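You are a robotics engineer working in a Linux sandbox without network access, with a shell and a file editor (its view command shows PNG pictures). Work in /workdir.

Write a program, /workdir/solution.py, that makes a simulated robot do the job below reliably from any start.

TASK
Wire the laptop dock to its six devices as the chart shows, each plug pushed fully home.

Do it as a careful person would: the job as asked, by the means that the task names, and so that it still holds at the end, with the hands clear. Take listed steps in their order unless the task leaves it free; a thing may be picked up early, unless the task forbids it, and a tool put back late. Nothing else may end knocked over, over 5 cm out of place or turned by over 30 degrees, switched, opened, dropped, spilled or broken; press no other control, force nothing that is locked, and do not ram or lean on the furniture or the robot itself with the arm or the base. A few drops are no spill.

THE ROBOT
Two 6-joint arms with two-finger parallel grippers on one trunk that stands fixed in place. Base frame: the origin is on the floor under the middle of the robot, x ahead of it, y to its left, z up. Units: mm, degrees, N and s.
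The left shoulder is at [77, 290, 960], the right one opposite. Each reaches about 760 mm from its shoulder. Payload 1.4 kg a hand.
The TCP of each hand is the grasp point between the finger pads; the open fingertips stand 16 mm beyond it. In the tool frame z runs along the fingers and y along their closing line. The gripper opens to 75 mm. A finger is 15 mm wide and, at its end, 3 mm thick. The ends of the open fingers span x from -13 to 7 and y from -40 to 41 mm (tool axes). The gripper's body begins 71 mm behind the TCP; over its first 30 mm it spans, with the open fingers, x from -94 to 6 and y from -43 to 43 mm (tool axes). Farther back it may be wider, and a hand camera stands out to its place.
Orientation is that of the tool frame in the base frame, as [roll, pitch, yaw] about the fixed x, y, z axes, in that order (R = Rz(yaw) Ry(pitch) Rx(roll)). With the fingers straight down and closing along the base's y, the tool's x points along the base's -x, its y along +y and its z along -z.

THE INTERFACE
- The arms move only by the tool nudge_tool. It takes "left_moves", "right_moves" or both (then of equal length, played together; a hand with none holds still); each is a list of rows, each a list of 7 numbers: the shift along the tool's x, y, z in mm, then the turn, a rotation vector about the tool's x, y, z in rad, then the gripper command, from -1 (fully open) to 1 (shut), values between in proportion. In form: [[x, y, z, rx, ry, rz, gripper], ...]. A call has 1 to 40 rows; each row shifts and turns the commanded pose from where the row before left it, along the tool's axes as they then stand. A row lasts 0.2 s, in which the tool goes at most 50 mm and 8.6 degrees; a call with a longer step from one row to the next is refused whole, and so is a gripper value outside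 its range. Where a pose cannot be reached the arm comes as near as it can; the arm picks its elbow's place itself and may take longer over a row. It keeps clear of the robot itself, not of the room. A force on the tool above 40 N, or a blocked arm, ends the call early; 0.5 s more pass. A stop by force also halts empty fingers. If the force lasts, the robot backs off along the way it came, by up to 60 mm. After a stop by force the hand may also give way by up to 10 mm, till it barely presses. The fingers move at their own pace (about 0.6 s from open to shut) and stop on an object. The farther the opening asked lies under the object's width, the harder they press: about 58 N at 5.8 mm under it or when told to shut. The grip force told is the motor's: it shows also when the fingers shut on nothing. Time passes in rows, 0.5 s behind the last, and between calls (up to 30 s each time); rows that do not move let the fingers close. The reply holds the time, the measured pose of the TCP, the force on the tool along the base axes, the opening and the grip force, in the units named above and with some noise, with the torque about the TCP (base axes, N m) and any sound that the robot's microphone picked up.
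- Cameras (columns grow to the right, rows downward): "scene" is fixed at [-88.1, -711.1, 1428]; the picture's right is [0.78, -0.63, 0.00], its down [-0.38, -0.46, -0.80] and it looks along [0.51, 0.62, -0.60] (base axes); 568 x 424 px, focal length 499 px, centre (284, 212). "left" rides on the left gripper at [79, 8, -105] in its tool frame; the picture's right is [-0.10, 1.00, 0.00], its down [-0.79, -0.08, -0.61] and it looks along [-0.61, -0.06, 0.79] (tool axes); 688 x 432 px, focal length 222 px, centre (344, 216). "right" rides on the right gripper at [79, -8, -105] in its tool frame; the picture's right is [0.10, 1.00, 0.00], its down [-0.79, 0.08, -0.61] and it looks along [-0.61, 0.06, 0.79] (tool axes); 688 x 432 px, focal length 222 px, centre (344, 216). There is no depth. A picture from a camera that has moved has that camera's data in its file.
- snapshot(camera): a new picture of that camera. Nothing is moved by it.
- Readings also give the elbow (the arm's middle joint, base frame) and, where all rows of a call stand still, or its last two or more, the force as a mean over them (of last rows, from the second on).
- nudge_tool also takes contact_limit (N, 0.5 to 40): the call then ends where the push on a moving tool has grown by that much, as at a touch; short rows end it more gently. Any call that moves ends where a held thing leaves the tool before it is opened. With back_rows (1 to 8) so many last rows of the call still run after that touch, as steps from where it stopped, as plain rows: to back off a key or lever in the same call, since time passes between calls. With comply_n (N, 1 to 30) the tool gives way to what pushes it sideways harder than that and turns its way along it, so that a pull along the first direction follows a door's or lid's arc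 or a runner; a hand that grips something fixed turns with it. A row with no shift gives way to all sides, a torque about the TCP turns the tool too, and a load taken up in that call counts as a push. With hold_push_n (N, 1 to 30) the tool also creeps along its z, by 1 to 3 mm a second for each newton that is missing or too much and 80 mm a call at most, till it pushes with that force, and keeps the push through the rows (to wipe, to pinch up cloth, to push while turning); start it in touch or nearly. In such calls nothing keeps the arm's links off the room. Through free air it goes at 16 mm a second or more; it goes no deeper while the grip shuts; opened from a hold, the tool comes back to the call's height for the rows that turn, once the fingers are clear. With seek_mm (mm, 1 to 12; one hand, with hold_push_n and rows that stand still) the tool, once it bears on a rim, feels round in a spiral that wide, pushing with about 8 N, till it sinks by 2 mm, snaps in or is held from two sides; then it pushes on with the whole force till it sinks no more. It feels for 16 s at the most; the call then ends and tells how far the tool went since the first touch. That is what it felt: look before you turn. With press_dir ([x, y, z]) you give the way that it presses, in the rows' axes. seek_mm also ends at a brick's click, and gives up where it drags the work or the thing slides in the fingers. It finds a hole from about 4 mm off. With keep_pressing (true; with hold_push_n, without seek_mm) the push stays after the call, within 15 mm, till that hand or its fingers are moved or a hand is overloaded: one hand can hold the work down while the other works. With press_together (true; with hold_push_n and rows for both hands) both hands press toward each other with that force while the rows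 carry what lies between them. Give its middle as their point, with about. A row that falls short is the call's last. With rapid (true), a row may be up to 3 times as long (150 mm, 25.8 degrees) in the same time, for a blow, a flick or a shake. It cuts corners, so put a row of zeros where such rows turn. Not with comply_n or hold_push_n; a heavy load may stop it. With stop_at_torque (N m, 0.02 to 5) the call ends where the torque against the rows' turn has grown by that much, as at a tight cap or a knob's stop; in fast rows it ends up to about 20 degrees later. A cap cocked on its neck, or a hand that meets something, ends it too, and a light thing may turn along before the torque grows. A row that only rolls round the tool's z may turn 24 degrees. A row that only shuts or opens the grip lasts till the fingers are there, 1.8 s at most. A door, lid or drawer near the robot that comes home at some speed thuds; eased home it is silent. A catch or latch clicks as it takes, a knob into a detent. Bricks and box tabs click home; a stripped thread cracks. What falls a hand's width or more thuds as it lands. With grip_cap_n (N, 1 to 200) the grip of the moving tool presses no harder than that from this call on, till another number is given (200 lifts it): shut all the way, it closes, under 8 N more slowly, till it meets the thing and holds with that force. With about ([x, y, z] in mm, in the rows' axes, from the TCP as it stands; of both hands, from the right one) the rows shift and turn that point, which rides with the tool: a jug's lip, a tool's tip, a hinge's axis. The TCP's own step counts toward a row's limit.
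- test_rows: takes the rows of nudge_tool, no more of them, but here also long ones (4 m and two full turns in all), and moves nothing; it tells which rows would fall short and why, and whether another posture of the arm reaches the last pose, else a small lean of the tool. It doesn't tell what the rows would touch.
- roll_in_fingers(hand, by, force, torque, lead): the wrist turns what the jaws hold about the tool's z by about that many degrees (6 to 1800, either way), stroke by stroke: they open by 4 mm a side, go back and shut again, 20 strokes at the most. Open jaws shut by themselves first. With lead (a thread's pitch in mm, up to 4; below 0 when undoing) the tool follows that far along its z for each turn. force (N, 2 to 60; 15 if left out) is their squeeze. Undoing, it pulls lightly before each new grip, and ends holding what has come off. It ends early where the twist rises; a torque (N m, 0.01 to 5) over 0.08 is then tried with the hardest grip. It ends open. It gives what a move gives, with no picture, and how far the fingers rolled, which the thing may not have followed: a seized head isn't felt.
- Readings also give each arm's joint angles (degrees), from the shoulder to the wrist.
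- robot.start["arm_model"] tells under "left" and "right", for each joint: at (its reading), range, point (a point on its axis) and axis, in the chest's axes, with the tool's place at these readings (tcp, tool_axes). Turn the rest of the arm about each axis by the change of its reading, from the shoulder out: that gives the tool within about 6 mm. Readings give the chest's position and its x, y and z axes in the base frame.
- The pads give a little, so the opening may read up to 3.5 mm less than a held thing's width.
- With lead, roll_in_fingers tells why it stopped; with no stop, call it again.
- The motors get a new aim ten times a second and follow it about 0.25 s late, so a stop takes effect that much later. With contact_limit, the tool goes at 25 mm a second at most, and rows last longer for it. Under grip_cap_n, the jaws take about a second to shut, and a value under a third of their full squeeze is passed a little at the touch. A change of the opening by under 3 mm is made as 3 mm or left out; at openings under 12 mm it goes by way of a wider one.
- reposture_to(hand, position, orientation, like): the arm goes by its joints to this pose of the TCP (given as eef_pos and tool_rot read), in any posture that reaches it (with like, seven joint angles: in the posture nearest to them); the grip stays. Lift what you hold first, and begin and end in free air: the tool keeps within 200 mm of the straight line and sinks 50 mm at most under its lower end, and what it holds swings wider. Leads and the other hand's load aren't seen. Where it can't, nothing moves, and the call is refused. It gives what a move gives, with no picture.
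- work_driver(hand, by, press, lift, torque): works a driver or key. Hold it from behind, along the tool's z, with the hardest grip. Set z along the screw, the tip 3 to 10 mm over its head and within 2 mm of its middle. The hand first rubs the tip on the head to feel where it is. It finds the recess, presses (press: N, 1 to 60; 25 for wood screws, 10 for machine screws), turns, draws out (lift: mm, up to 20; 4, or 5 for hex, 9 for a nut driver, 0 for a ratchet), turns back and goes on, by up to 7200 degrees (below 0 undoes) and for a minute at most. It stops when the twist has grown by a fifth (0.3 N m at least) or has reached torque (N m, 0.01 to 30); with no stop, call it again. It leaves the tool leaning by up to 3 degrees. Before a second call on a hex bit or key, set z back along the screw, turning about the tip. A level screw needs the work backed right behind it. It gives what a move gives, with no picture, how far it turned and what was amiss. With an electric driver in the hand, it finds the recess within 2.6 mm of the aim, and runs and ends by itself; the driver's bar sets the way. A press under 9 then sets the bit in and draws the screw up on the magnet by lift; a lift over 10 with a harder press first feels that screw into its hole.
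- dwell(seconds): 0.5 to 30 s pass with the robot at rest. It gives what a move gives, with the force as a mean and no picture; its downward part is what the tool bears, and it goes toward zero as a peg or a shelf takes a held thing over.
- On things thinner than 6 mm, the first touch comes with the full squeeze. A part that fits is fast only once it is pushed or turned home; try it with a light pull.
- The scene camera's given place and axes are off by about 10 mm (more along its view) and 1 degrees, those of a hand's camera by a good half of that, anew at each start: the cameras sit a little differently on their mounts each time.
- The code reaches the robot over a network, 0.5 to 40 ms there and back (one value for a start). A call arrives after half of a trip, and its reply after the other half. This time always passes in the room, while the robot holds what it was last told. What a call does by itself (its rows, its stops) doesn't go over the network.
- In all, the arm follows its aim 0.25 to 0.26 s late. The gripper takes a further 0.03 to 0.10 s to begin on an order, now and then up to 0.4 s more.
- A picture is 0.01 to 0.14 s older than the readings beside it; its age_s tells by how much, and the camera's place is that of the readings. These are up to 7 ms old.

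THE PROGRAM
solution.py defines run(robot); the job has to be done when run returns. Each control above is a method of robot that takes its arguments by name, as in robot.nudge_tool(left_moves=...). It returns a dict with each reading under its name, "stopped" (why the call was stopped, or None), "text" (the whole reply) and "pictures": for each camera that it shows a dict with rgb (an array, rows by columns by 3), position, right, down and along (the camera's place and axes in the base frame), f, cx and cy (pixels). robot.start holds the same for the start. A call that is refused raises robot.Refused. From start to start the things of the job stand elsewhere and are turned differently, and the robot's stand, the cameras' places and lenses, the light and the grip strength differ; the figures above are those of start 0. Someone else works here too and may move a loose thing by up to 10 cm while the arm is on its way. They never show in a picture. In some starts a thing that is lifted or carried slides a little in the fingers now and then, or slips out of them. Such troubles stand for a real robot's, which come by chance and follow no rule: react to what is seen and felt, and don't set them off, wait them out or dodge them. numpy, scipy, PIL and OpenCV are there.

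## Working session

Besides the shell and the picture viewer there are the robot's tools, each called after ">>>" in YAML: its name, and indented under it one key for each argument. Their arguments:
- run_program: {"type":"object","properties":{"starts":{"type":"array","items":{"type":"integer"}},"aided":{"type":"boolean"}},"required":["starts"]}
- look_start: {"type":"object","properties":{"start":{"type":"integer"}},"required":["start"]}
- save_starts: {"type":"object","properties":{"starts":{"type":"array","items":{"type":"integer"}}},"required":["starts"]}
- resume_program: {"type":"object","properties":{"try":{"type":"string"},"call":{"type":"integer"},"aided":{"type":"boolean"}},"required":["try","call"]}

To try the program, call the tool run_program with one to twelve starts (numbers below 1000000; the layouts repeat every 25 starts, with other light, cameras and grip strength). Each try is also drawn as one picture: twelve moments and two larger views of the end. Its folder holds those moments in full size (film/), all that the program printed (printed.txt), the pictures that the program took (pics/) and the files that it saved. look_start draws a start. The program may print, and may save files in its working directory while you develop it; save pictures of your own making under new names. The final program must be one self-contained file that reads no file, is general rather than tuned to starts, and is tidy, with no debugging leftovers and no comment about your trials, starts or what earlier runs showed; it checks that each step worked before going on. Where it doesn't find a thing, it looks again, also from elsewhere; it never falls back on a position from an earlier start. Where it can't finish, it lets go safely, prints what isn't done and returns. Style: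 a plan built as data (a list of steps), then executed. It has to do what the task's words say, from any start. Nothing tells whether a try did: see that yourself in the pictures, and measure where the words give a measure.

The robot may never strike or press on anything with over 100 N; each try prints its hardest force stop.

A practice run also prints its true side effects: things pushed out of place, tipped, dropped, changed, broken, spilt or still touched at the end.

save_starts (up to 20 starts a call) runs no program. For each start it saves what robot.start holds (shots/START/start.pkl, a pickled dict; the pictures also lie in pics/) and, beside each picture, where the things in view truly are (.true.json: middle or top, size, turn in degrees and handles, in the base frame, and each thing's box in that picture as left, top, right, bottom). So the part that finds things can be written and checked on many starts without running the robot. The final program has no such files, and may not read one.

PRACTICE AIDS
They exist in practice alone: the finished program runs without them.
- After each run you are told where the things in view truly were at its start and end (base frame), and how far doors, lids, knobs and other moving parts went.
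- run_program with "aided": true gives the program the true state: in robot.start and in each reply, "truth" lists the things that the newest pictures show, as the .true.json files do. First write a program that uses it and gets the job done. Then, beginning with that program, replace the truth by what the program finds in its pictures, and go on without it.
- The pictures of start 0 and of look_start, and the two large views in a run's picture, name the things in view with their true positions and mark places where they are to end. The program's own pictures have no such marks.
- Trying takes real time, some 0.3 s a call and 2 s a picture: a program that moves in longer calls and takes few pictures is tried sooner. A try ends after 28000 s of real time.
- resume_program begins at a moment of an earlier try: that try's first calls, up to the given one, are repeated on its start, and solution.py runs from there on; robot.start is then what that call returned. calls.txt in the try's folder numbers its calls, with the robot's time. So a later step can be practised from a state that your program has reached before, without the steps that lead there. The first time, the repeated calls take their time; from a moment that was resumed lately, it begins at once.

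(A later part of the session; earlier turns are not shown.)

```bash
cd /workdir; ls; wc -l src/*.py xdev.py; cat src/d_job.py
```

```text
ba.pkl
ba.py
ba2.pkl
ba2.py
base.py
board.py
build.py
core.py
dev.py
dl.py
dl2.py
e1.py
e10.py
e11.py
e12.py
e13.py
e14.py
e2.py
e3.py
e4.py
e5.py
e6.py
e7.py
e8.py
e9.py
f1.py
f2.py
f3.py
fg.pkl
fg.py
k1.py
k2.py
kin.py
mont.py
pics
pl1.py
pl2.py
q1.py
runs
s1.py
s10.py
s11.py
s12.py
s13.py
s14.py
s15.py
s2.py
s3.py
s4.py
s5.py
s6.py
s7.py
s8.py
s9.py
shots
sl.py
solution.py
sq.sh
src
src_019
start0
survey.pkl
t1.py
t2.py
t3.py
t4.py
t5.py
u1.py
u2.py
u3.py
u4.py
u5.py
u6.py
u7.py
v
vis0.py
vis1.py
xdev.py
  248 src/a_geometry.py
  279 src/b_view.py
  291 src/c_arm.py
  561 src/d_job.py
   60 xdev.py
 1439 total
# ---------------------------------------------------------------------------------------------- the job

Step = namedtuple("Step", "colour end")
ROUNDS, ATTEMPTS = 4, 3
SURVEYS = (((-120, 130), (-120, 390)), ((-60, 40), (-120, 230), (-60, 330), (-120, 470)))  # to each side
PUSH, PUSHES = np.array([1, 0, -0.05]), (22, 29, 33, 36, 36)  # the way of a push, and its forces in N
SPOTS = grid(np.arange(-4, 4.1, 0.25), np.arange(-5, 5.1, 0.25))  # where a hole may be, from where it seems to be
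CABLE = 320  # how far a loose plug lies from the socket of its other end, at most


class Way(namedtuple("Way", "arm grip")):
    """A way to hold a plug: the arm, and its tool in the plug's frame."""

    def serves(self, plugs, elbow=25):
        """Whether the arm can take each of these plugs so, and lift it."""
        return np.all([self.arm.reaches(shifted(plugs @ self.grip, (0, 0, up)), elbow) for up in (0, 55)], axis=0)


def ends_of(colour):
    """A lead's two sockets, the left one first."""
    return sorted(("dock", LEADS[colour].device), key=lambda end: -socket_y(colour, end))


def middle_of(plug, colour):
    return carry(plug, (-LEADS[colour].body[0] / 2, 0, 0))


def flat(plug, colour):
    return placed((*plug[:2, 3], LEADS[colour].body[2] / 2), heading_of(plug))


def log(*a):
    pass


class Job:
    def __init__(self, robot):
        self.robot, self.arms = robot, [Arm(robot, side) for side in ("left", "right")]
        self.home, self.ajar, self.loose = set(), set(), {}  # the plugs, by colour and socket
        self.snagged = set()  # the colours of plugs that the fingers didn't get round
        self.table, self.surveys, self.load, self.troubles = None, 0, None, {}

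    # -- getting to know the scene

    def get_bearings(self, arm):
        start = View(self.robot.start["pictures"][arm.side], arm.mount, arm.opening)
        arm.take_stock()
        if not arm.calibrate(start):
            arm.move(shifted(arm.tool, (0, 40 * arm.sign, 0)) @ placed((0, 0, 0), pitch=-20))
            if not arm.calibrate(arm.snapshot()):
                raise Stuck("the %s camera doesn't show the fingers" % arm.side)
        arm.set_opening(0)
        for x, y, z, tilt in ((380, 140, 890, 30), (390, 200, 920, 20), (360, 140, 950, 25), (400, 260, 880, 35)):
            arm.move(arm.to_board @ hand((x, y * arm.sign, z), 0, tilt), speed=42)
            if arm.find_board(arm.snapshot()):
                break
        else:
            raise Stuck("the board with the dock wasn't found")
        y = carry(arm.to_board, (400, 260 * arm.sign, 0))[1]
        for heading in (45 * arm.sign, -45 * arm.sign):
            arm.move(hand((-100, y, 85), heading, 25), speed=42)
            arm.look()
        self.park(arm)

    def park(self, arm):
        x, y, _ = carry(arm.to_board, (290, 400 * arm.sign, 0))
        goal = hand((x, min(y, 480), 220), 0, 20)
        if norm(arm.tool[:3, 3] - goal[:3, 3]) > 30:
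            arm.travel(goal)

    def take_turn(self, arm):
        for other in self.arms:
            if other is not arm:
                self.park(other)

    def look(self, arm):
        """A picture in which the plugs in the sockets don't count."""
        view = arm.snapshot()
        for colour, end in self.home | self.ajar:
            length, width, height = LEADS[colour].body
            view.hide(inv(view.camera) @ socket_pose(colour, end), prism(-length - 12, 0, section(width + 3, height + 3)))
        arm.locate(view)
        return view

    def look_down(self, arm, x, y):
        """A list with a picture of the table about here, or empty if the arm doesn't get there."""
        poses = (hand((np.clip(x - back, -150, -70), y + more * arm.sign, z), 0, tilt)
                 for more in (0, 50, -50, 100, -100)
                 for back, tilt, z in ((30, 5, 130), (65, 5, 130), (65, 15, 145), (100, 25, 170)))
        goal = next((T for T in poses if arm.reaches(T)), None)
        if goal is None:
            return []
        self.take_turn(arm)
        arm.travel(goal, opening=0)
        return [self.look(arm)]

    def survey(self):
        """Maps the whole table, each time from other places, and pairs the loose plugs with their sockets."""
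        places, self.surveys = SURVEYS[self.surveys % len(SURVEYS)], self.surveys + 1
        arms = sorted(self.arms, key=lambda arm: arm.tool[2, 3])
        self.table = TableMap([view for arm in arms for x, y in places for view in self.look_down(arm, x, y * arm.sign)])
        self.loose = {}
        for colour in LEADS:
            ends = [end for end in ends_of(colour) if (colour, end) not in self.home | self.ajar]
            plugs = [plug for score, plug in self.table.plugs(colour)[:len(ends)] if score > 0.65]
            if len(plugs) == 1 and heading_of(plugs[0]) < 0:
                ends.reverse()
            self.loose.update(zip([(colour, end) for end in ends], sorted(plugs, key=lambda plug: -plug[1, 3])))

    def arms_for(self, y):
        return sorted(self.arms, key=lambda arm: -arm.sign * carry(inv(arm.to_board), (0, y, 0))[1])

    def find(self, colour, end):
        """Looks for a loose plug where it should lie, and else all over the table."""
        if (colour, end) in self.loose:
            x, y, _ = self.loose[colour, end][:3, 3]
            for other in ends_of(colour):
                if (colour, other) in self.home:
                    y = socket_y(colour, other) + np.clip(y - socket_y(colour, other), -CABLE, CABLE)
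            views = self.look_down(self.arms_for(y)[0], x, y)
            if views:
                self.table = TableMap(views)
                for score, plug in self.table.plugs(colour):
                    off = norm(plug[:2, 3] - (x, y))
                    if off < 140 and score > (0.65 if off < 30 else 0.92):
                        self.loose[colour, end] = plug
                        return plug
        self.survey()
        if (colour, end) not in self.loose:
            raise Stuck("a %s plug isn't in sight" % colour)
        return self.loose[colour, end]

    # -- choosing a hold

    def can_take(self, way, plug, colour):
        return way.serves(plug) and clearance(plug @ way.grip, LEADS[colour].body[1] + 8, self.home | self.ajar) > 2.5

    def ways_in(self, colour, end):
        """The holds in which an arm can push the plug home, the best first."""
        length, _, height = LEADS[colour].body
        socket, ways = socket_pose(colour, end), []
        for askew in (0, 6, -6, 12, -12):
            for tilt, back in ((30, -2), (21, 2)):
                grip = hand((-length - back, 0, -height / 2), 0, tilt)
                turned = placed((4 - length, 0, 0), askew) @ pose(at=(length - 4, 0, 0)) @ grip
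                ways += [Way(arm, turned) for arm in self.arms_for(socket[1, 3]) if arm.reaches(socket @ grip, elbow=32)]
        return ways

    def resting_place(self, way, plug, colour, end):
        """The best free place to lay a plug in this hold and take it to its socket from, and its cost."""
        length, width, height = LEADS[colour].body
        trials = grid(np.arange(-190, -55, 10), plug[1, 3] + np.arange(-240, 241, 12), np.arange(-120, 121, 15))
        places = np.array([placed((x, y, height / 2), heading) for x, y, heading in trials])
        footprint = grid(np.arange(-length - 16, 14, 3), np.arange(-width / 2 - 9, width / 2 + 10, 3), [0], [1])
        taken = np.maximum(self.table.others(colour), 0.03 * self.table.unseen)
        tail = (-length - 40, 0, 0, 1)
        tails = places @ tail
        costs = (3000 * self.table.at(taken, footprint @ places.transpose(0, 2, 1)).mean(1)
                 + abs(wrap(trials[:, 2] - heading_of(plug))) + 0.5 * norm(tails - plug @ tail, axis=1)
                 + 20 * np.maximum(0, -195 - tails[:, 0]) + 20 * np.maximum(0, tails[:, 0] + 50))
        for other in ends_of(colour):
            if (colour, other) in self.home:
                costs += 20 * np.maximum(0, norm(tails - (-60, socket_y(colour, other), 0, 1), axis=1) - 220)
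        good = np.any([np.all([onward.serves(places @ placed((0, 0, 0), more), elbow=36) for more in (-20, 20)], 0)
                       for onward in self.ways_in(colour, end)[:2]], 0)
        costs += np.where(good, 0, 1000 + 5 * abs(trials[:, 2]) + 2 * abs(trials[:, 1] - socket_y(colour, end)))
        costs[~way.serves(places, elbow=30)] = np.inf
        return places[costs.argmin()], costs.min()

    def detour(self, plug, colour, end):
        """A hold on the plug and a place to lay it, from where it is better taken to its socket; or None."""
        length, _, height = LEADS[colour].body
        grips = [hand((-length / 2 - 6.5 * np.cos(np.radians(h)), 0, -height / 2), h, 5) for h in (0, 180)]
        grips.append(hand((2 - length, 0, -height / 2), 0, 30))
        ways = [Way(arm, grip) for grip in grips for arm in self.arms]
        options = [(way, *self.resting_place(way, plug, colour, end)) for way in ways if self.can_take(way, plug, colour)]
        way, place, cost = min(options, key=lambda option: option[2], default=(None, None, np.inf))
        return (way, place) if cost < np.inf else None

    # -- handling a plug

    def sight(self, arm, plug, colour, leeway):
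        """The plug's pose from a close look; it is expected within the leeway."""
        view = self.look(arm)
        fit = view.fit_plug(inv(view.camera) @ plug, colour, spread(leeway, leeway, 1, 1, 2, 1.3 * leeway))
        log("sight", arm, view, colour, plug @ twist(fit.twist), fit)
        if fit.share < 0.35:
            raise Stuck("the %s plug isn't where it was" % colour)
        return plug @ twist(fit.twist)

    def take(self, way, plug, colour):
        """Grips the plug and returns its pose in the tool's frame."""
        arm, (_, width, height) = way.arm, LEADS[colour].body
        askew = abs(np.sin(np.radians(heading_of(way.grip @ hand((0, 0, 0))))))
        self.take_turn(arm)
        arm.travel(shifted(plug @ way.grip, (0, 0, 50)), opening=width + 20)
        plug = self.sight(arm, plug, colour, 5)
        for room in (13, 7, 5.5):
            opening = width + room + 14 * askew
            while opening > width + room and clearance(flat(plug, colour) @ way.grip, opening, self.home) < 2.5:
                opening -= 1
            arm.set_opening(opening)
            arm.hover(shifted(flat(plug, colour) @ way.grip, (0, 0, height + 7)), within=room / 4)
            plug = self.sight(arm, plug, colour, 2)
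            tool = flat(plug, colour) @ way.grip
            arm.move(shifted(tool, (0, 0, height + 3)), shifted(tool, (0, 0, -6)), speed=4, shake=True)
            miss = (inv(flat(plug, colour)) @ arm.tool)[:3, 3] - way.grip[:3, 3]
            log("down", miss, arm.force)
            if miss[2] < 3.3:
                plug = self.sight(arm, plug, colour, 1.5)
                arm.open_to(0)
                log("shut", arm.opening - width)
                if -3 < arm.opening - width < 0.8:
                    held = self.squared(inv(arm.tool) @ flat(plug, colour), colour)
                    self.load = arm, held
                    return held
            if miss[2] < 6.5:
                arm.open_to(width + 26)
            arm.move(shifted(arm.tool, (0, 0, 22)), speed=8)
        self.snagged.add(colour)
        raise Stuck("the fingers didn't close on the %s plug alone" % colour)

    @staticmethod
    def squared(held, colour):
        """The pose that the flat pads give a plug as they close."""
        side = np.array([0, np.sign(held[1, 1]), 0])
        nose = held[:3, 0] * (1, 0, 1) / norm(held[::2, 0])
        turn = np.c_[nose, side, np.cross(nose, side)]
        return pose(turn, middle_of(held, colour) * (1, 0, 1) + nose * LEADS[colour].body[0] / 2)

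    def check_hold(self, arm, colour):
        if arm.opening < LEADS[colour].body[1] - 3.5:
            raise Stuck("the %s plug slipped out of the fingers" % colour)

    def let_go(self, arm, colour):
        self.load, arm.bias = None, np.zeros(6)
        arm.open_to(LEADS[colour].body[1] + 8)
        arm.move(shifted(arm.tool, (0, 0, 45)) @ pose(at=(0, 0, -10)), speed=15)

    def lift(self, arm, held, colour, height):
        """The tool's way up with a plug; first it draws the nose from under whatever may lie on it."""
        plug = arm.tool @ held
        back = -plug[:3, 0] * (1, 1, 0) * (LEADS[colour].nose + (16 if self.table.neighbour(plug, colour) else 0))
        back[0] = np.clip(back[0], min(0, -180 - plug[0, 3]), max(0, -60 - plug[0, 3]))
        return [shifted(arm.tool, back + (0, 0, up)) for up in (3, height)]

    def lay_down(self, arm, held, colour, place):
        tool = place @ inv(held)
        arm.move(shifted(tool, (0, 0, 24)), speed=15)
        arm.move(shifted(tool, (0, 0, -1)), speed=6)
        self.let_go(arm, colour)

    def turn_aside(self, plug, colour, end):
        """Lays the plug where it is better taken from. Like the next two, it returns the new place; None if it can't."""
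        detour = self.detour(plug, colour, end)
        if detour is None:
            return None
        way, place = detour
        log("aside", way, place)
        held = self.take(way, plug, colour)
        way.arm.move(*self.lift(way.arm, held, colour, 26), speed=8)
        self.lay_down(way.arm, held, colour, place)
        return place

    def rake_out(self, plug, colour):
        """Draws a plug away from the board by the cable behind it."""
        if middle_of(plug, colour)[0] < -70:
            return None
        x, y, _ = carry(plug, (-LEADS[colour].body[0] - 28, 0, 0))
        for arm in sorted(self.arms, key=lambda arm: -arm.sign * y):
            for heading in (90, -90, 80, -80):
                start = hand((min(-4, x + 35), y - 6 * np.sign(heading), 0), heading, 0, -18 * np.sign(heading))
                if (all(arm.reaches(shifted(start, by)) for by in ((0, 0, 0), (0, 0, 60), (-80, 0, 0)))
                        and clearance(shifted(start, (-12, 0, 0)), 0, self.home | self.ajar) > 4):
                    self.take_turn(arm)
                    arm.travel(shifted(start, (-25, 0, 55)), opening=0)
                    self.look(arm)
                    arm.hover(shifted(start, (-4, 0, 14)))
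                    self.look(arm)
                    arm.move(shifted(start, (2, 0, 10)), shifted(start, (2, 0, -4)), speed=3, shake=True)
                    log("rake", arm.tool[:3, 3] - start[:3, 3], arm.force)
                    arm.move(shifted(start, (-70, 0, -3)), speed=6)
                    arm.move(shifted(start, (-62, 0, 45)), speed=15)
                    return shifted(plug, (-35, 0, 0))
        return None

    def drag_out(self, plug, colour):
        """Grips the cable where it lies free and draws the plug from under other leads."""
        length, table, others = LEADS[colour].body[0], self.table, self.table.others(colour)
        spots = grid(-length - np.arange(20, 120, 5), np.arange(-50, 51, 2), [0], [0], [0], np.arange(-70, 71, 10))
        cable = table.at(table.leads[colour], carry_many(plug, spots, grid(np.arange(-12, 13, 3), (-1, 1), [0]))).mean(1)
        crowd = table.at(others, carry_many(plug, spots, grid(np.arange(-14, 15, 4), np.arange(-15, 16, 3), [0]))).mean(1)
        pulls = np.array([-60 * (plug @ placed((0, 0, 0), h))[:3, 0] for h in (0, 25, -25, 50, -50, 75, -75)])
        lying = carry(plug, grid(np.arange(-length - 20, 24, 3), np.arange(-16, 17, 4), [0])) + pulls[:, None]
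        astray = np.maximum(abs(lying[..., 0] + 120) - 80, 0).mean(1)
        pull = pulls[np.argmin(table.at(others, lying).mean(1) + 0.02 * astray + 0.002 * np.arange(len(pulls)))]
        scores = cable - 4 * crowd - 0.004 * norm(spots[:, :2], axis=1) - 10 * (cable < 0.6)
        for best in np.argsort(-scores)[:min(300, (scores > -1).sum())]:
            spot = shifted(plug @ twist(spots[best]), (0, 0, -plug[2, 3]))
            for way in (Way(arm, hand((-6.5 * np.cos(np.radians(h)), 0, 0), h)) for h in (0, 180) for arm in self.arms):
                arm, tool = way.arm, spot @ way.grip
                if all(way.serves(shifted(spot, by)) and clearance(shifted(tool, by), 17, self.home | self.ajar) > 3
                       for by in (0 * pull, pull / 2, pull)):
                    self.take_turn(arm)
                    arm.travel(shifted(tool, (0, 0, 50)), opening=17)
                    self.look(arm)
                    arm.hover(shifted(tool, (0, 0, 18)))
                    arm.move(shifted(tool, (0, 0, -6)), speed=4, shake=True)
                    arm.open_to(0)
                    log("drag", spot, pull, arm.tool[:3, 3] - tool[:3, 3], arm.opening)
                    arm.move(shifted(tool, (0, 0, 2)), shifted(tool, 1.1 * pull + (0, 0, 2)), speed=6)
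                    self.let_go(arm, colour)
                    return shifted(plug, pull)
        return None

    # -- plugging in

    def seen_in_hand(self, arm, held, colour):
        """The plug's pose in the fingers, corrected by its outline in a new picture."""
        self.check_hold(arm, colour)
        view, seen = self.look(arm), inv(arm.mount) @ held
        for cov in (spread(1.5, 0.8, 2.5, 1, 2, 1), spread(3, 1.5, 5, 1, 6, 1)):
            fit = view.fit_plug(seen, colour, cov, rear=colour == "black")
            log("hand", arm, view, colour, arm.tool @ held @ twist(fit.twist), fit)
            if fit.share > 0.4:
                return held @ twist(fit.twist)
        return held

    @staticmethod
    def lean(arm, held, at, forces, shake=False):
        """Pushes the plug straight on at this place with these forces, one a row. Returns where it then is."""
        q = arm.solve(pose(at=at) @ inv(held), arm.q)
        bend = arm.bend(q, PUSH, at)
        aims = [q + arm.bias + force * bend + shake * (-1) ** i * SHAKE for i, force in enumerate(forces)]
        arm.play(aims, rapid=max(forces) > 15)
        log("lean", max(forces), untwist(arm.tool @ held), arm.force)
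        return (arm.tool @ held)[:3, 3]

    def offer(self, arm, held, colour, socket, spot, steer):
        """Sets the nose lightly against the socket and steers it to a spot there. Returns where its tip then is."""
        nose, shallowest = LEADS[colour].nose, np.inf
        for _ in range(6):
            arm.move(shifted(socket, steer + (-nose, *spot)) @ inv(held), speed=1.5, shake=True)
            tip = carry(arm.tool @ held, (nose, 0, 0)) - socket[:3, 3]
            log("offer", spot, tip, steer)
            if tip[0] < -5:
                steer[0] = min(steer[0] + 4, 14)
                continue
            if norm((tip[1:] - spot) / (0.7, 0.9)) < 1 or tip[0] > shallowest + 1.5:
                break
            shallowest = min(shallowest, tip[0])
            steer[:] = tip[0] + 4, *(steer[1:] - np.clip(tip[1:] - spot, -2.5, 2.5))
        if (abs(tip) > (8, 6, 7)).any():
            raise Stuck("something keeps the %s plug off its socket" % colour)
        return tip

    def enter(self, arm, held, colour, socket):
        """Tries the likeliest spots till the nose sticks in the hole. Returns the plug's pose in the fingers."""
        chances, steer = np.exp(-norm(SPOTS / (1.0, 1.5), axis=1) ** 2 / 2), np.array([6.0, 0, 0])
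        for count in range(8):
            tip = self.offer(arm, held, colour, socket, SPOTS[chances.argmax()], steer)
            self.check_hold(arm, colour)
            touch = (arm.tool @ held)[:3, 3]
            pushed = self.lean(arm, held, touch + (3, 0, 0), (4, 8, 11, 13, 13, 13, 9, 5, 2))
            if "snap" in " ".join(arm.sounds) or pushed[0] > touch[0] + 4 and norm(pushed[1:] - touch[1:]) < 3:
                return held
            if self.lean(arm, held, pushed, (0, -1, -1.3, -1.3, -1.3, -1.3), shake=True)[0] > pushed[0] - 2:
                return held
            if count == 0:
                ray = held[:3, 3] - arm.mount[:3, 3]
                held, steer[0] = shifted(held, -tip[0] * ray / (ray @ held[:3, 0])), 4
            before, held = held, self.seen_in_hand(arm, held, colour)
            log("missed", tip, (inv(before) @ held)[:3, 3])
            chances *= 1 - (0.85 if count else 0.4) * np.exp(-norm(SPOTS - tip[1:], axis=1) ** 2 / 1.5)
        raise Stuck("the %s plug doesn't find its hole" % colour)

    def push_home(self, arm, held, colour, end):
        """Pushes a little harder each time till the plug snaps home, lets go and looks."""
        entry = at = (arm.tool @ held)[:3, 3]
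        snapped = arm.heard("snap")
        for force in PUSHES:
            if snapped:
                break
            if norm(at[1:] - entry[1:]) > 3.2 or abs(at[2] - SOCKET_Z) > 5:
                raise Stuck("the %s plug slides off the %s's socket" % (colour, end))
            at = self.lean(arm, held, np.r_[at[0] + 2, entry[1:]], (5, 10, 14, force, force, 14, 9, 4, 1))
            snapped = arm.heard("snap")
        self.lean(arm, held, at, (0.5,))
        self.let_go(arm, colour)
        gap = self.gap(arm, colour, end)
        if gap is not None and gap < (3 if snapped else 0.5) or snapped and gap is None:
            return self.home.add((colour, end))
        if gap is not None:
            self.ajar.add((colour, end))
        raise Stuck("the %s plug didn't snap into the %s" % (colour, end))

    def gap(self, arm, colour, end):
        """How far a plug stands out of its socket; None if none is seen in it."""
        view, socket = self.look(arm), socket_pose(colour, end)
        fit = view.fit_plug(inv(view.camera) @ socket, colour, spread(4, 0.5, 0.4, 1, 1, 1))
        log("gap", arm, view, colour, socket @ twist(fit.twist), fit)
        return -fit.twist[0] if fit.share > 0.45 and -fit.twist[0] < LEADS[colour].nose else None

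    def plug_in(self, way, plug, colour, end):
        arm, socket = way.arm, socket_pose(colour, end)
        held = self.take(way, plug, colour)
        drawn, raised = self.lift(arm, held, colour, 50)
        arm.move(drawn, speed=8)
        arm.move(raised, shifted(raised, (min(0, -60 - (raised @ held)[0, 3]), 0, 0)), shifted(socket, (-65, 0, 25)) @ inv(held),
                 speed=22)
        self.check_hold(arm, colour)
        arm.hover(shifted(socket, (-LEADS[colour].nose - 7, 0, 0)) @ inv(held), speed=12, within=3.5)
        arm.heard("snap")
        self.push_home(arm, self.enter(arm, self.seen_in_hand(arm, held, colour), colour, socket), colour, end)

    def over_socket(self, colour, end):
        """Brings the open hand over a socket and returns the hold for its plug."""
        way = self.ways_in(colour, end)[0]
        self.take_turn(way.arm)
        way.arm.travel(shifted(socket_pose(colour, end) @ way.grip, (-5, 0, 45)), opening=LEADS[colour].body[1] + 10)
        return way

    def push_again(self, colour, end):
        """Takes a plug that sits part way in its socket and pushes it home."""
        self.ajar.discard((colour, end))
        arm, grip = self.over_socket(colour, end)
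        gap = self.gap(arm, colour, end)
        if gap is None:
            raise Stuck("the %s plug has left the %s" % (colour, end))
        plug = shifted(socket_pose(colour, end), (-gap, 0, 0))
        arm.hover(shifted(plug @ grip, (0, 0, 16)))
        self.look(arm)
        arm.move(plug @ grip, speed=4, shake=True)
        arm.open_to(0)
        self.check_hold(arm, colour)
        self.load = arm, inv(arm.tool) @ plug
        self.push_home(*self.load, colour, end)

    def inspect(self):
        """Looks at every plug that counts as home."""
        for colour, end in sorted(self.home, key=lambda step: socket_y(*step)):
            arm = self.over_socket(colour, end).arm
            self.home.remove((colour, end))
            gap = self.gap(arm, colour, end)
            if gap is not None:
                (self.home if gap < 1.5 else self.ajar).add((colour, end))

    def connect(self, colour, end, plug):
        """Brings a loose plug home, after freeing or turning it if need be."""
        for count in range(5):
            way = next((way for way in self.ways_in(colour, end) if self.can_take(way, plug, colour)), None)
            log("connect", colour, end, plug, way)
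            place = None
            if colour in self.snagged or count < 2 and self.table.buried(plug, colour):
                self.snagged.discard(colour)
                place = self.drag_out(plug, colour)
            if place is None and way:
                return self.plug_in(way, plug, colour, end)
            if place is None:
                place = self.turn_aside(plug, colour, end)
            if place is None:
                place = self.rake_out(plug, colour)
            if place is None:
                place = self.drag_out(plug, colour)
            if place is None:
                break
            self.loose[colour, end] = place
            plug = self.find(colour, end)
        raise Stuck("no good hold on the %s plug was found" % colour)

    def recover(self, colour, end):
        """Lays down what a hand still holds, and lifts the hands off the table."""
        self.loose.pop((colour, end), None)
        if self.load:
            arm, held = self.load
            with suppress(Stuck):
                self.check_hold(arm, colour)
                x, _, z = (arm.tool @ held)[:3, 3]
                arm.move(shifted(arm.tool, (min(0, -30 - x), 0, 0)), shifted(arm.tool, (min(0, -70 - x), 0, 45 - z)), speed=10)
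                self.lay_down(arm, held, colour, self.resting_place(Way(arm, inv(held)), arm.tool @ held, colour, end)[0])
            if self.load:
                with suppress(Stuck):
                    self.let_go(arm, colour)
        for arm in self.arms:
            arm.rise()

    # -- the plan

    def plan(self):
        """The steps that are left. First the leads that have to cross the table, while it is still flat; then the dock
        from the outside in, so that its cables leave the middle free; then the devices. Plugs close by the board go
        before others, which would bar the way to them."""
        ranks = {}
        for step in self.missing():
            colour, end = step
            plugs = [self.loose[colour, e] for e in ends_of(colour) if (colour, e) in self.loose]
            middle = sum(carry(plug, (-CABLE / 2, 0, 0))[1] for plug in plugs)
            crossing = end != "dock" and (colour, "dock") in self.missing() and middle * socket_y(*step) < 0
            depth = -self.loose[step][0, 3] if step in self.loose else TABLE_DEPTH
            if step in self.ajar or crossing:
                ranks[step] = 0, depth, 0
            elif end == "dock":
                ranks[step] = 1, min(depth, 45), -abs(socket_y(*step))
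            else:
                ranks[step] = 2, min(depth, 45), abs(socket_y(*step))
        return sorted(ranks, key=ranks.get)

    def do(self, step, later):
        """Carries out a step, unless one of the later steps takes away a lead that lies by its plug: that is returned."""
        if step in self.ajar:
            return self.push_again(*step)
        plug = self.find(*step)
        neighbour = self.table.neighbour(plug, step.colour)
        first = next((other for other in later if other.colour == neighbour), None)
        if first and (first.end == "dock" or step.end != "dock"):
            return first
        return self.connect(*step, plug)

    def execute(self, plan):
        waited, failures = set(), Counter()
        while plan:
            step = plan.pop(0)
            try:
                first = self.do(step, [] if step in waited else [other for other in plan if other not in waited])
                waited.add(step)
                if first:
                    log("after", [first])
                    plan = [first, step] + [other for other in plan if other != first]
            except Stuck as trouble:
                log("stuck", trouble)
                self.troubles[step] = trouble
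                self.recover(*step)
                failures[step] += 1
                plan = [step] + plan if failures[step] < ATTEMPTS else [other for other in plan if other.colour != step.colour]
            if any([arm.heard("pop") for arm in self.arms]):
                return self.inspect()

    def missing(self):
        return [Step(colour, end) for colour in LEADS for end in ends_of(colour) if (colour, end) not in self.home]


def run(robot):
    job = Job(robot)
    try:
        for arm in job.arms:
            job.get_bearings(arm)
    except Stuck as trouble:
        print("Nothing is done: %s." % trouble)
        return
    for _ in range(ROUNDS):
        if job.missing():
            with suppress(Stuck):
                job.survey()
                plan = job.plan()
                log("plan", plan)
                job.execute(plan)
    for arm in job.arms:
        with suppress(Stuck):
            job.park(arm)
    for step in job.missing():
        print("Not done: the %s lead isn't home in the %s (%s)." % (*step, job.troubles.get(step, "its plug wasn't reached")))
```

```bash
cd /workdir; cat src/a_geometry.py
```

```text
"""Wires the laptop dock to its six devices.

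Lengths are in mm and angles in degrees. Poses are 4 x 4 matrices in the board's frame: the origin lies on the
table under the middle of the dock's front, x points into the devices, y to the left and z up. A plug's frame has
its origin where the nose leaves the body, x along the nose and z up.
"""
from collections import Counter, namedtuple
from contextlib import suppress

import cv2
import numpy as np
from numpy.linalg import inv, norm
from scipy.optimize import lsq_linear
from scipy.spatial.transform import Rotation

# ---------------------------------------------------------------------------------------------- the things

Device = namedtuple("Device", "y width depth height colour")
DEVICES = {
    "power supply": Device(355.0, 68.0, 104.0, 54.0, (45, 45, 45)),
    "router": Device(272.0, 80.0, 83.0, 49.0, (225, 222, 208)),
    "backup drive": Device(184.8, 77.5, 110.0, 49.3, (52, 74, 140)),
    "dock": Device(0.0, 276.0, 114.5, 50.0, (82, 85, 88)),
    "card reader": Device(-185.0, 70.0, 70.0, 49.0, (175, 175, 172)),
    "screen": Device(-269.7, 83.0, 93.0, 49.0, (52, 54, 57)),
    "speaker": Device(-354.0, 70.0, 75.0, 56.0, (160, 45, 45)),
}
PLANK = np.array([(0, -402, 0), (130, 402, 16.4)])
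SOLIDS = np.array([[(0, d.y - d.width / 2, 0), (d.depth, d.y + d.width / 2, d.height)] for d in DEVICES.values()]
                  + [PLANK, [(54, -103, 46), (98, 103, 59)], [(48, -352, 78), (70, -188, 190)]], float)
SOCKET_Z, BEZEL_X, BEZEL_SIZE = 29.5, -0.3, (26.7, 18.7)
WOOD, TABLE, BEZEL = np.array([(75, 55, 30), (130, 130, 115), (108, 106, 98)], float)

# The wiring chart, with each lead's plug body (length, width, height), its corner radius, nose length, socket hole,
# and its tint: the logarithm of its colour over the table's.
Lead = namedtuple("Lead", "dock_y device body radius nose hole round tint")
LEADS = {
    "black": Lead(112.5, "power supply", (27.0, 10.5, 11.0), 3.75, 9.0, (6.4, 6.4), True, (-0.9, -0.9, -0.8)),
    "yellow": Lead(67.5, "router", (23.5, 13.3, 12.4), 2.5, 13.0, (13.1, 9.3), False, (0.4, 0.2, -0.9)),
    "blue": Lead(22.5, "backup drive", (24.2, 15.4, 8.8), 2.5, 9.7, (13.5, 5.9), False, (-0.75, -0.35, 0.4)),
    "white": Lead(-22.5, "card reader", (22.7, 12.3, 7.7), 2.5, 7.0, (10.0, 3.9), False, (0.55, 0.55, 0.6)),
    "red": Lead(-67.5, "screen", (26.7, 20.5, 10.6), 2.0, 9.3, (15.2, 5.8), False, (0.2, -0.85, -0.8)),
    "green": Lead(-112.5, "speaker", (23.0, 10.1, 9.6), 3.0, 12.5, (4.3, 4.3), True, (-0.77, 0.03, -0.5)),
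}
TABLE_DEPTH, TABLE_HALF_WIDTH = 228, 590
DARK = (-0.33, -0.33, -0.33)
FINGERTIP = np.array([5.0, 0, 16])  # between the fingers' corners on the camera's side, in the tool's frame


def socket_y(colour, end):
    return LEADS[colour].dock_y if end == "dock" else DEVICES[end].y


def socket_pose(colour, end):
    """The pose of a plug that is fully home."""
    return pose(at=(BEZEL_X, socket_y(colour, end), SOCKET_Z))


# ---------------------------------------------------------------------------------------------- geometry

def pose(turn=None, at=(0, 0, 0)):
    T = np.eye(4)
    T[:3, 3] = at
    if turn is not None:
        T[:3, :3] = turn
    return T


def placed(at, heading=0.0, pitch=0.0, roll=0.0):
    return pose(Rotation.from_euler("xyz", (roll, pitch, heading), degrees=True).as_matrix(), at)


def heading_of(T):
    return np.degrees(np.arctan2(T[1, 0], T[0, 0]))


def wrap(angle):
    return (angle + 180) % 360 - 180


def twist(v):
    """The pose for a shift v[:3] and a rotation vector v[3:]."""
    return pose(cv2.Rodrigues(np.radians(np.asarray(v[3:], float)))[0], v[:3])


def untwist(T):
    return np.r_[T[:3, 3], Rotation.from_matrix(T[:3, :3]).as_rotvec(degrees=True)]


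def carry(T, points):
    return np.asarray(points, float) @ T[:3, :3].T + T[:3, 3]


def carry_many(T, twists, points):
    """The points as T @ twist(v) places them, for each v of the twists."""
    turns = Rotation.from_rotvec(twists[:, 3:], degrees=True).as_matrix()
    return carry(T, points @ turns.transpose(0, 2, 1) + twists[:, None, :3])


def shifted(T, by):
    return pose(at=by) @ T


def hand(at, heading=0.0, tilt=0.0, lean=0.0):
    """The tool with its fingers down, their near corner at this point, and its camera looking along the heading."""
    return placed(at, heading, -tilt) @ placed((0, 0, 0), roll=lean) @ pose(np.diag([-1.0, 1, -1])) @ pose(at=-FINGERTIP)


def spread(*sigmas):
    return np.diag(np.square(np.array(sigmas, float)))


def section(width, height, radius=0.0):
    """The 16 corners (y, z) of a rounded rectangle."""
    a = (np.arange(4)[:, None] + (0, 0.34, 0.66, 1)).ravel() * np.pi / 2
    corners = np.repeat([(1, 1), (-1, 1), (-1, -1), (1, -1)], 4, axis=0) * (width / 2 - radius, height / 2 - radius)
    return corners + radius * np.c_[np.cos(a), np.sin(a)]


def prism(x0, x1, corners):
    return np.vstack([np.c_[np.full(len(corners), x), corners] for x in (x0, x1)])


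def grid(*axes):
    return np.stack(np.meshgrid(*axes, indexing="ij"), -1).reshape(-1, len(axes)).astype(float)


# ---------------------------------------------------------------------------------------------- edge models

class Edges(namedtuple("Edges", "points tangents tones weights")):
    """Points on edges. Seen along its tangent, an edge has more of its tone on the left than on the right."""

    @staticmethod
    def line(a, b, tone, step, weight=1.0):
        a, b = np.array(a, float), np.array(b, float)
        n = max(1, round(norm(b - a) / step))
        points = a + (b - a) * ((np.arange(n) + 0.5) / n)[:, None]
        return Edges(points, np.tile((b - a) / norm(b - a), (n, 1)), np.tile(tone, (n, 1)), np.full(n, weight))

    @staticmethod
    def join(parts):
        return Edges(*map(np.concatenate, zip(*parts)))

    def only(self, keep):
        return Edges(*(column[keep] for column in self))

    def carried(self, T):
        return self._replace(points=carry(T, self.points), tangents=self.tangents @ T[:3, :3].T)


def contrast(inner, outer):
    step = np.subtract(inner, outer)
    return step / norm(step)


def board_edges():
    """The edges of the plank, the devices and the sockets, and the normal of the face that each belongs to."""
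    fronts = [Edges.line((0, PLANK[1, 1], 0), (0, PLANK[0, 1], 0), contrast(WOOD, TABLE), 6, 0.5)]
    tops = []
    for d in DEVICES.values():
        left, right, low, top = d.y + d.width / 2, d.y - d.width / 2, PLANK[1, 2], d.height
        lit, shaded = np.array(d.colour, float), np.array(d.colour) * 0.56
        rim = contrast(lit, (100, 95, 80))
        fronts += [Edges.line((0, left - 2, low), (0, right + 2, low), contrast(shaded, WOOD), 6),
                   Edges.line((0, right + 2, top), (0, left - 2, top), contrast(shaded, lit), 6, 0.3)]
        tops += [Edges.line((d.depth - 3, left, top), (3, left, top), rim, 6, 0.4),
                 Edges.line((3, right, top), (d.depth - 3, right, top), rim, 6, 0.4),
                 Edges.line((d.depth, right + 2, top), (d.depth, left - 2, top), rim, 6, 0.3)]
    for colour, lead in LEADS.items():
        for end in ("dock", lead.device):
            centre, face = socket_pose(colour, end)[:3, 3], np.array(DEVICES[end].colour) * 0.56
            frames = [(lead.hole, lead.round, contrast((35, 35, 33), BEZEL), 2.5)]
            if norm(BEZEL - face) > 50:
                frames.append((BEZEL_SIZE, False, contrast(BEZEL, face), 3))
            for size, is_round, tone, step in frames:
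                if is_round:
                    a = np.arange(20) * np.pi / 10
                    ring = np.c_[0 * a, np.cos(a), np.sin(a)] * size[0] / 2 + centre
                    sides = zip(ring[1::2], ring[::2])
                else:
                    ring = np.array([(0, 1, 1), (0, 1, -1), (0, -1, -1), (0, -1, 1)]) * (0, *size) / 2 + centre
                    sides = [(a + (b - a) / norm(b - a), b - (b - a) / norm(b - a))
                             for a, b in zip(ring, np.roll(ring, -1, 0))]
                fronts += [Edges.line(a, b, tone, step) for a, b in sides]
    fronts, tops = Edges.join(fronts), Edges.join(tops)
    return Edges.join([fronts, tops]), np.repeat([(-1, 0, 0), (0, 0, 1)], [len(fronts[0]), len(tops[0])], axis=0)


def board_patches():
    """Points scattered over the board's faces and the table before it, with their colours."""
    rng = np.random.default_rng(0)
    faces = [(PLANK[0], (0, *PLANK[1, 1:]), 400, WOOD), ((-22, -420, 0), (-3, 420, 0), 300, TABLE)]
    for d in DEVICES.values():
        left, right = d.y + d.width / 2, d.y - d.width / 2
        faces += [((0, right, PLANK[1, 2]), (0, left, d.height), 1.2 * d.width, np.array(d.colour) * 0.56),
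                  ((0, right, d.height), (50, left, d.height), 0.6 * d.width, d.colour)]
    points = np.vstack([rng.uniform(low, high, (int(n), 3)) for low, high, n, _ in faces])
    colours = np.vstack([np.tile(colour, (int(n), 1)) for _, _, n, colour in faces]).astype(float)
    sockets = [socket_y(colour, end) for colour, lead in LEADS.items() for end in ("dock", lead.device)]
    colours[(points[:, 0] == 0) & (abs(points[:, 1:2] - sockets).min(1) < BEZEL_SIZE[0] / 2)
            & (abs(points[:, 2] - SOCKET_Z) < BEZEL_SIZE[1] / 2)] = BEZEL
    return points, colours


def finger_edges(opening):
    """The outline that the fingers show to their own camera, in the tool's frame."""
    corners = np.array([(5.2, 20.8, -42.9), (5.2, 7.46, -11.05), (5.1, 2.65, 16.36), (4.6, 0, 16.0),
                        (-8.0, -0.04, 15.26), (-37.5, 1.24, -19.0)]) + (0, opening / 2, 0)
    lines = []
    for chain in (corners, corners[::-1] * (1, -1, 1)):
        for a, b in zip(chain, chain[1:]):
            lines.append(Edges.line(a + 0.1 * (b - a), b + 0.1 * (a - b), DARK, 2))
    return Edges.join(lines)


def behind_solids(points, eye):
    rays = (eye - points) / norm(eye - points, axis=1)[:, None] + 1e-9
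    a = (SOLIDS[:, 0] + 0.7 - points[:, None]) / rays[:, None]
    b = (SOLIDS[:, 1] - 0.7 - points[:, None]) / rays[:, None]
    enter, leave = np.minimum(a, b).max(2), np.maximum(a, b).min(2)
    return ((leave > enter) & (leave > 1)).any(1)


def hand_points(opening):
    """Points on the outside of the fingers, the gripper's body and the camera, in the tool's frame."""
    z = np.arange(16, -57, -4.0)
    thick = opening / 2 + np.interp(-z, (-16, 11, 43, 56), (2.6, 7.5, 21, 27))
    far = -8 - 0.87 * (16 - z)
    fingers = np.vstack([np.c_[np.full(len(z), 5.0), thick, z], np.c_[(5 + far) / 2, (thick + opening / 2 + 3) / 2, z],
                         np.c_[far, np.full(len(z), opening / 2 + 3), z]])
    body = grid(np.linspace(-94, 20, 9), (-48, -24, 0, 24, 48), (-66, -100, -135))
    camera = carry(placed((79, 0, -105), pitch=-37.5), grid((-20, 0, 20), (-28, -10, 10, 28), (-28, -12, 4)))
    return np.vstack([fingers, fingers * (1, -1, 1), body, camera])


def clearance(tool, opening, seated=()):
    """How near the hand comes to the board, to the plugs seated in it or to the wall beside the table."""
    boxes = [socket_pose(colour, end)[:3, 3] + np.array([(-1.7, -0.5, -0.5), (0, 0.5, 0.5)]) * LEADS[colour].body
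             for colour, end in seated]
    boxes, points = np.array([*SOLIDS, *boxes]), carry(tool, hand_points(opening))[:, None]
    gaps = norm(np.maximum(np.maximum(boxes[:, 0] - points, points - boxes[:, 1]), 0), axis=2)
    return min(gaps.min(), TABLE_HALF_WIDTH + 15 - points[..., 1].max())


BOARD_EDGES, BOARD_FACES = board_edges()
PATCH_POINTS, PATCH_COLOURS = board_patches()
```

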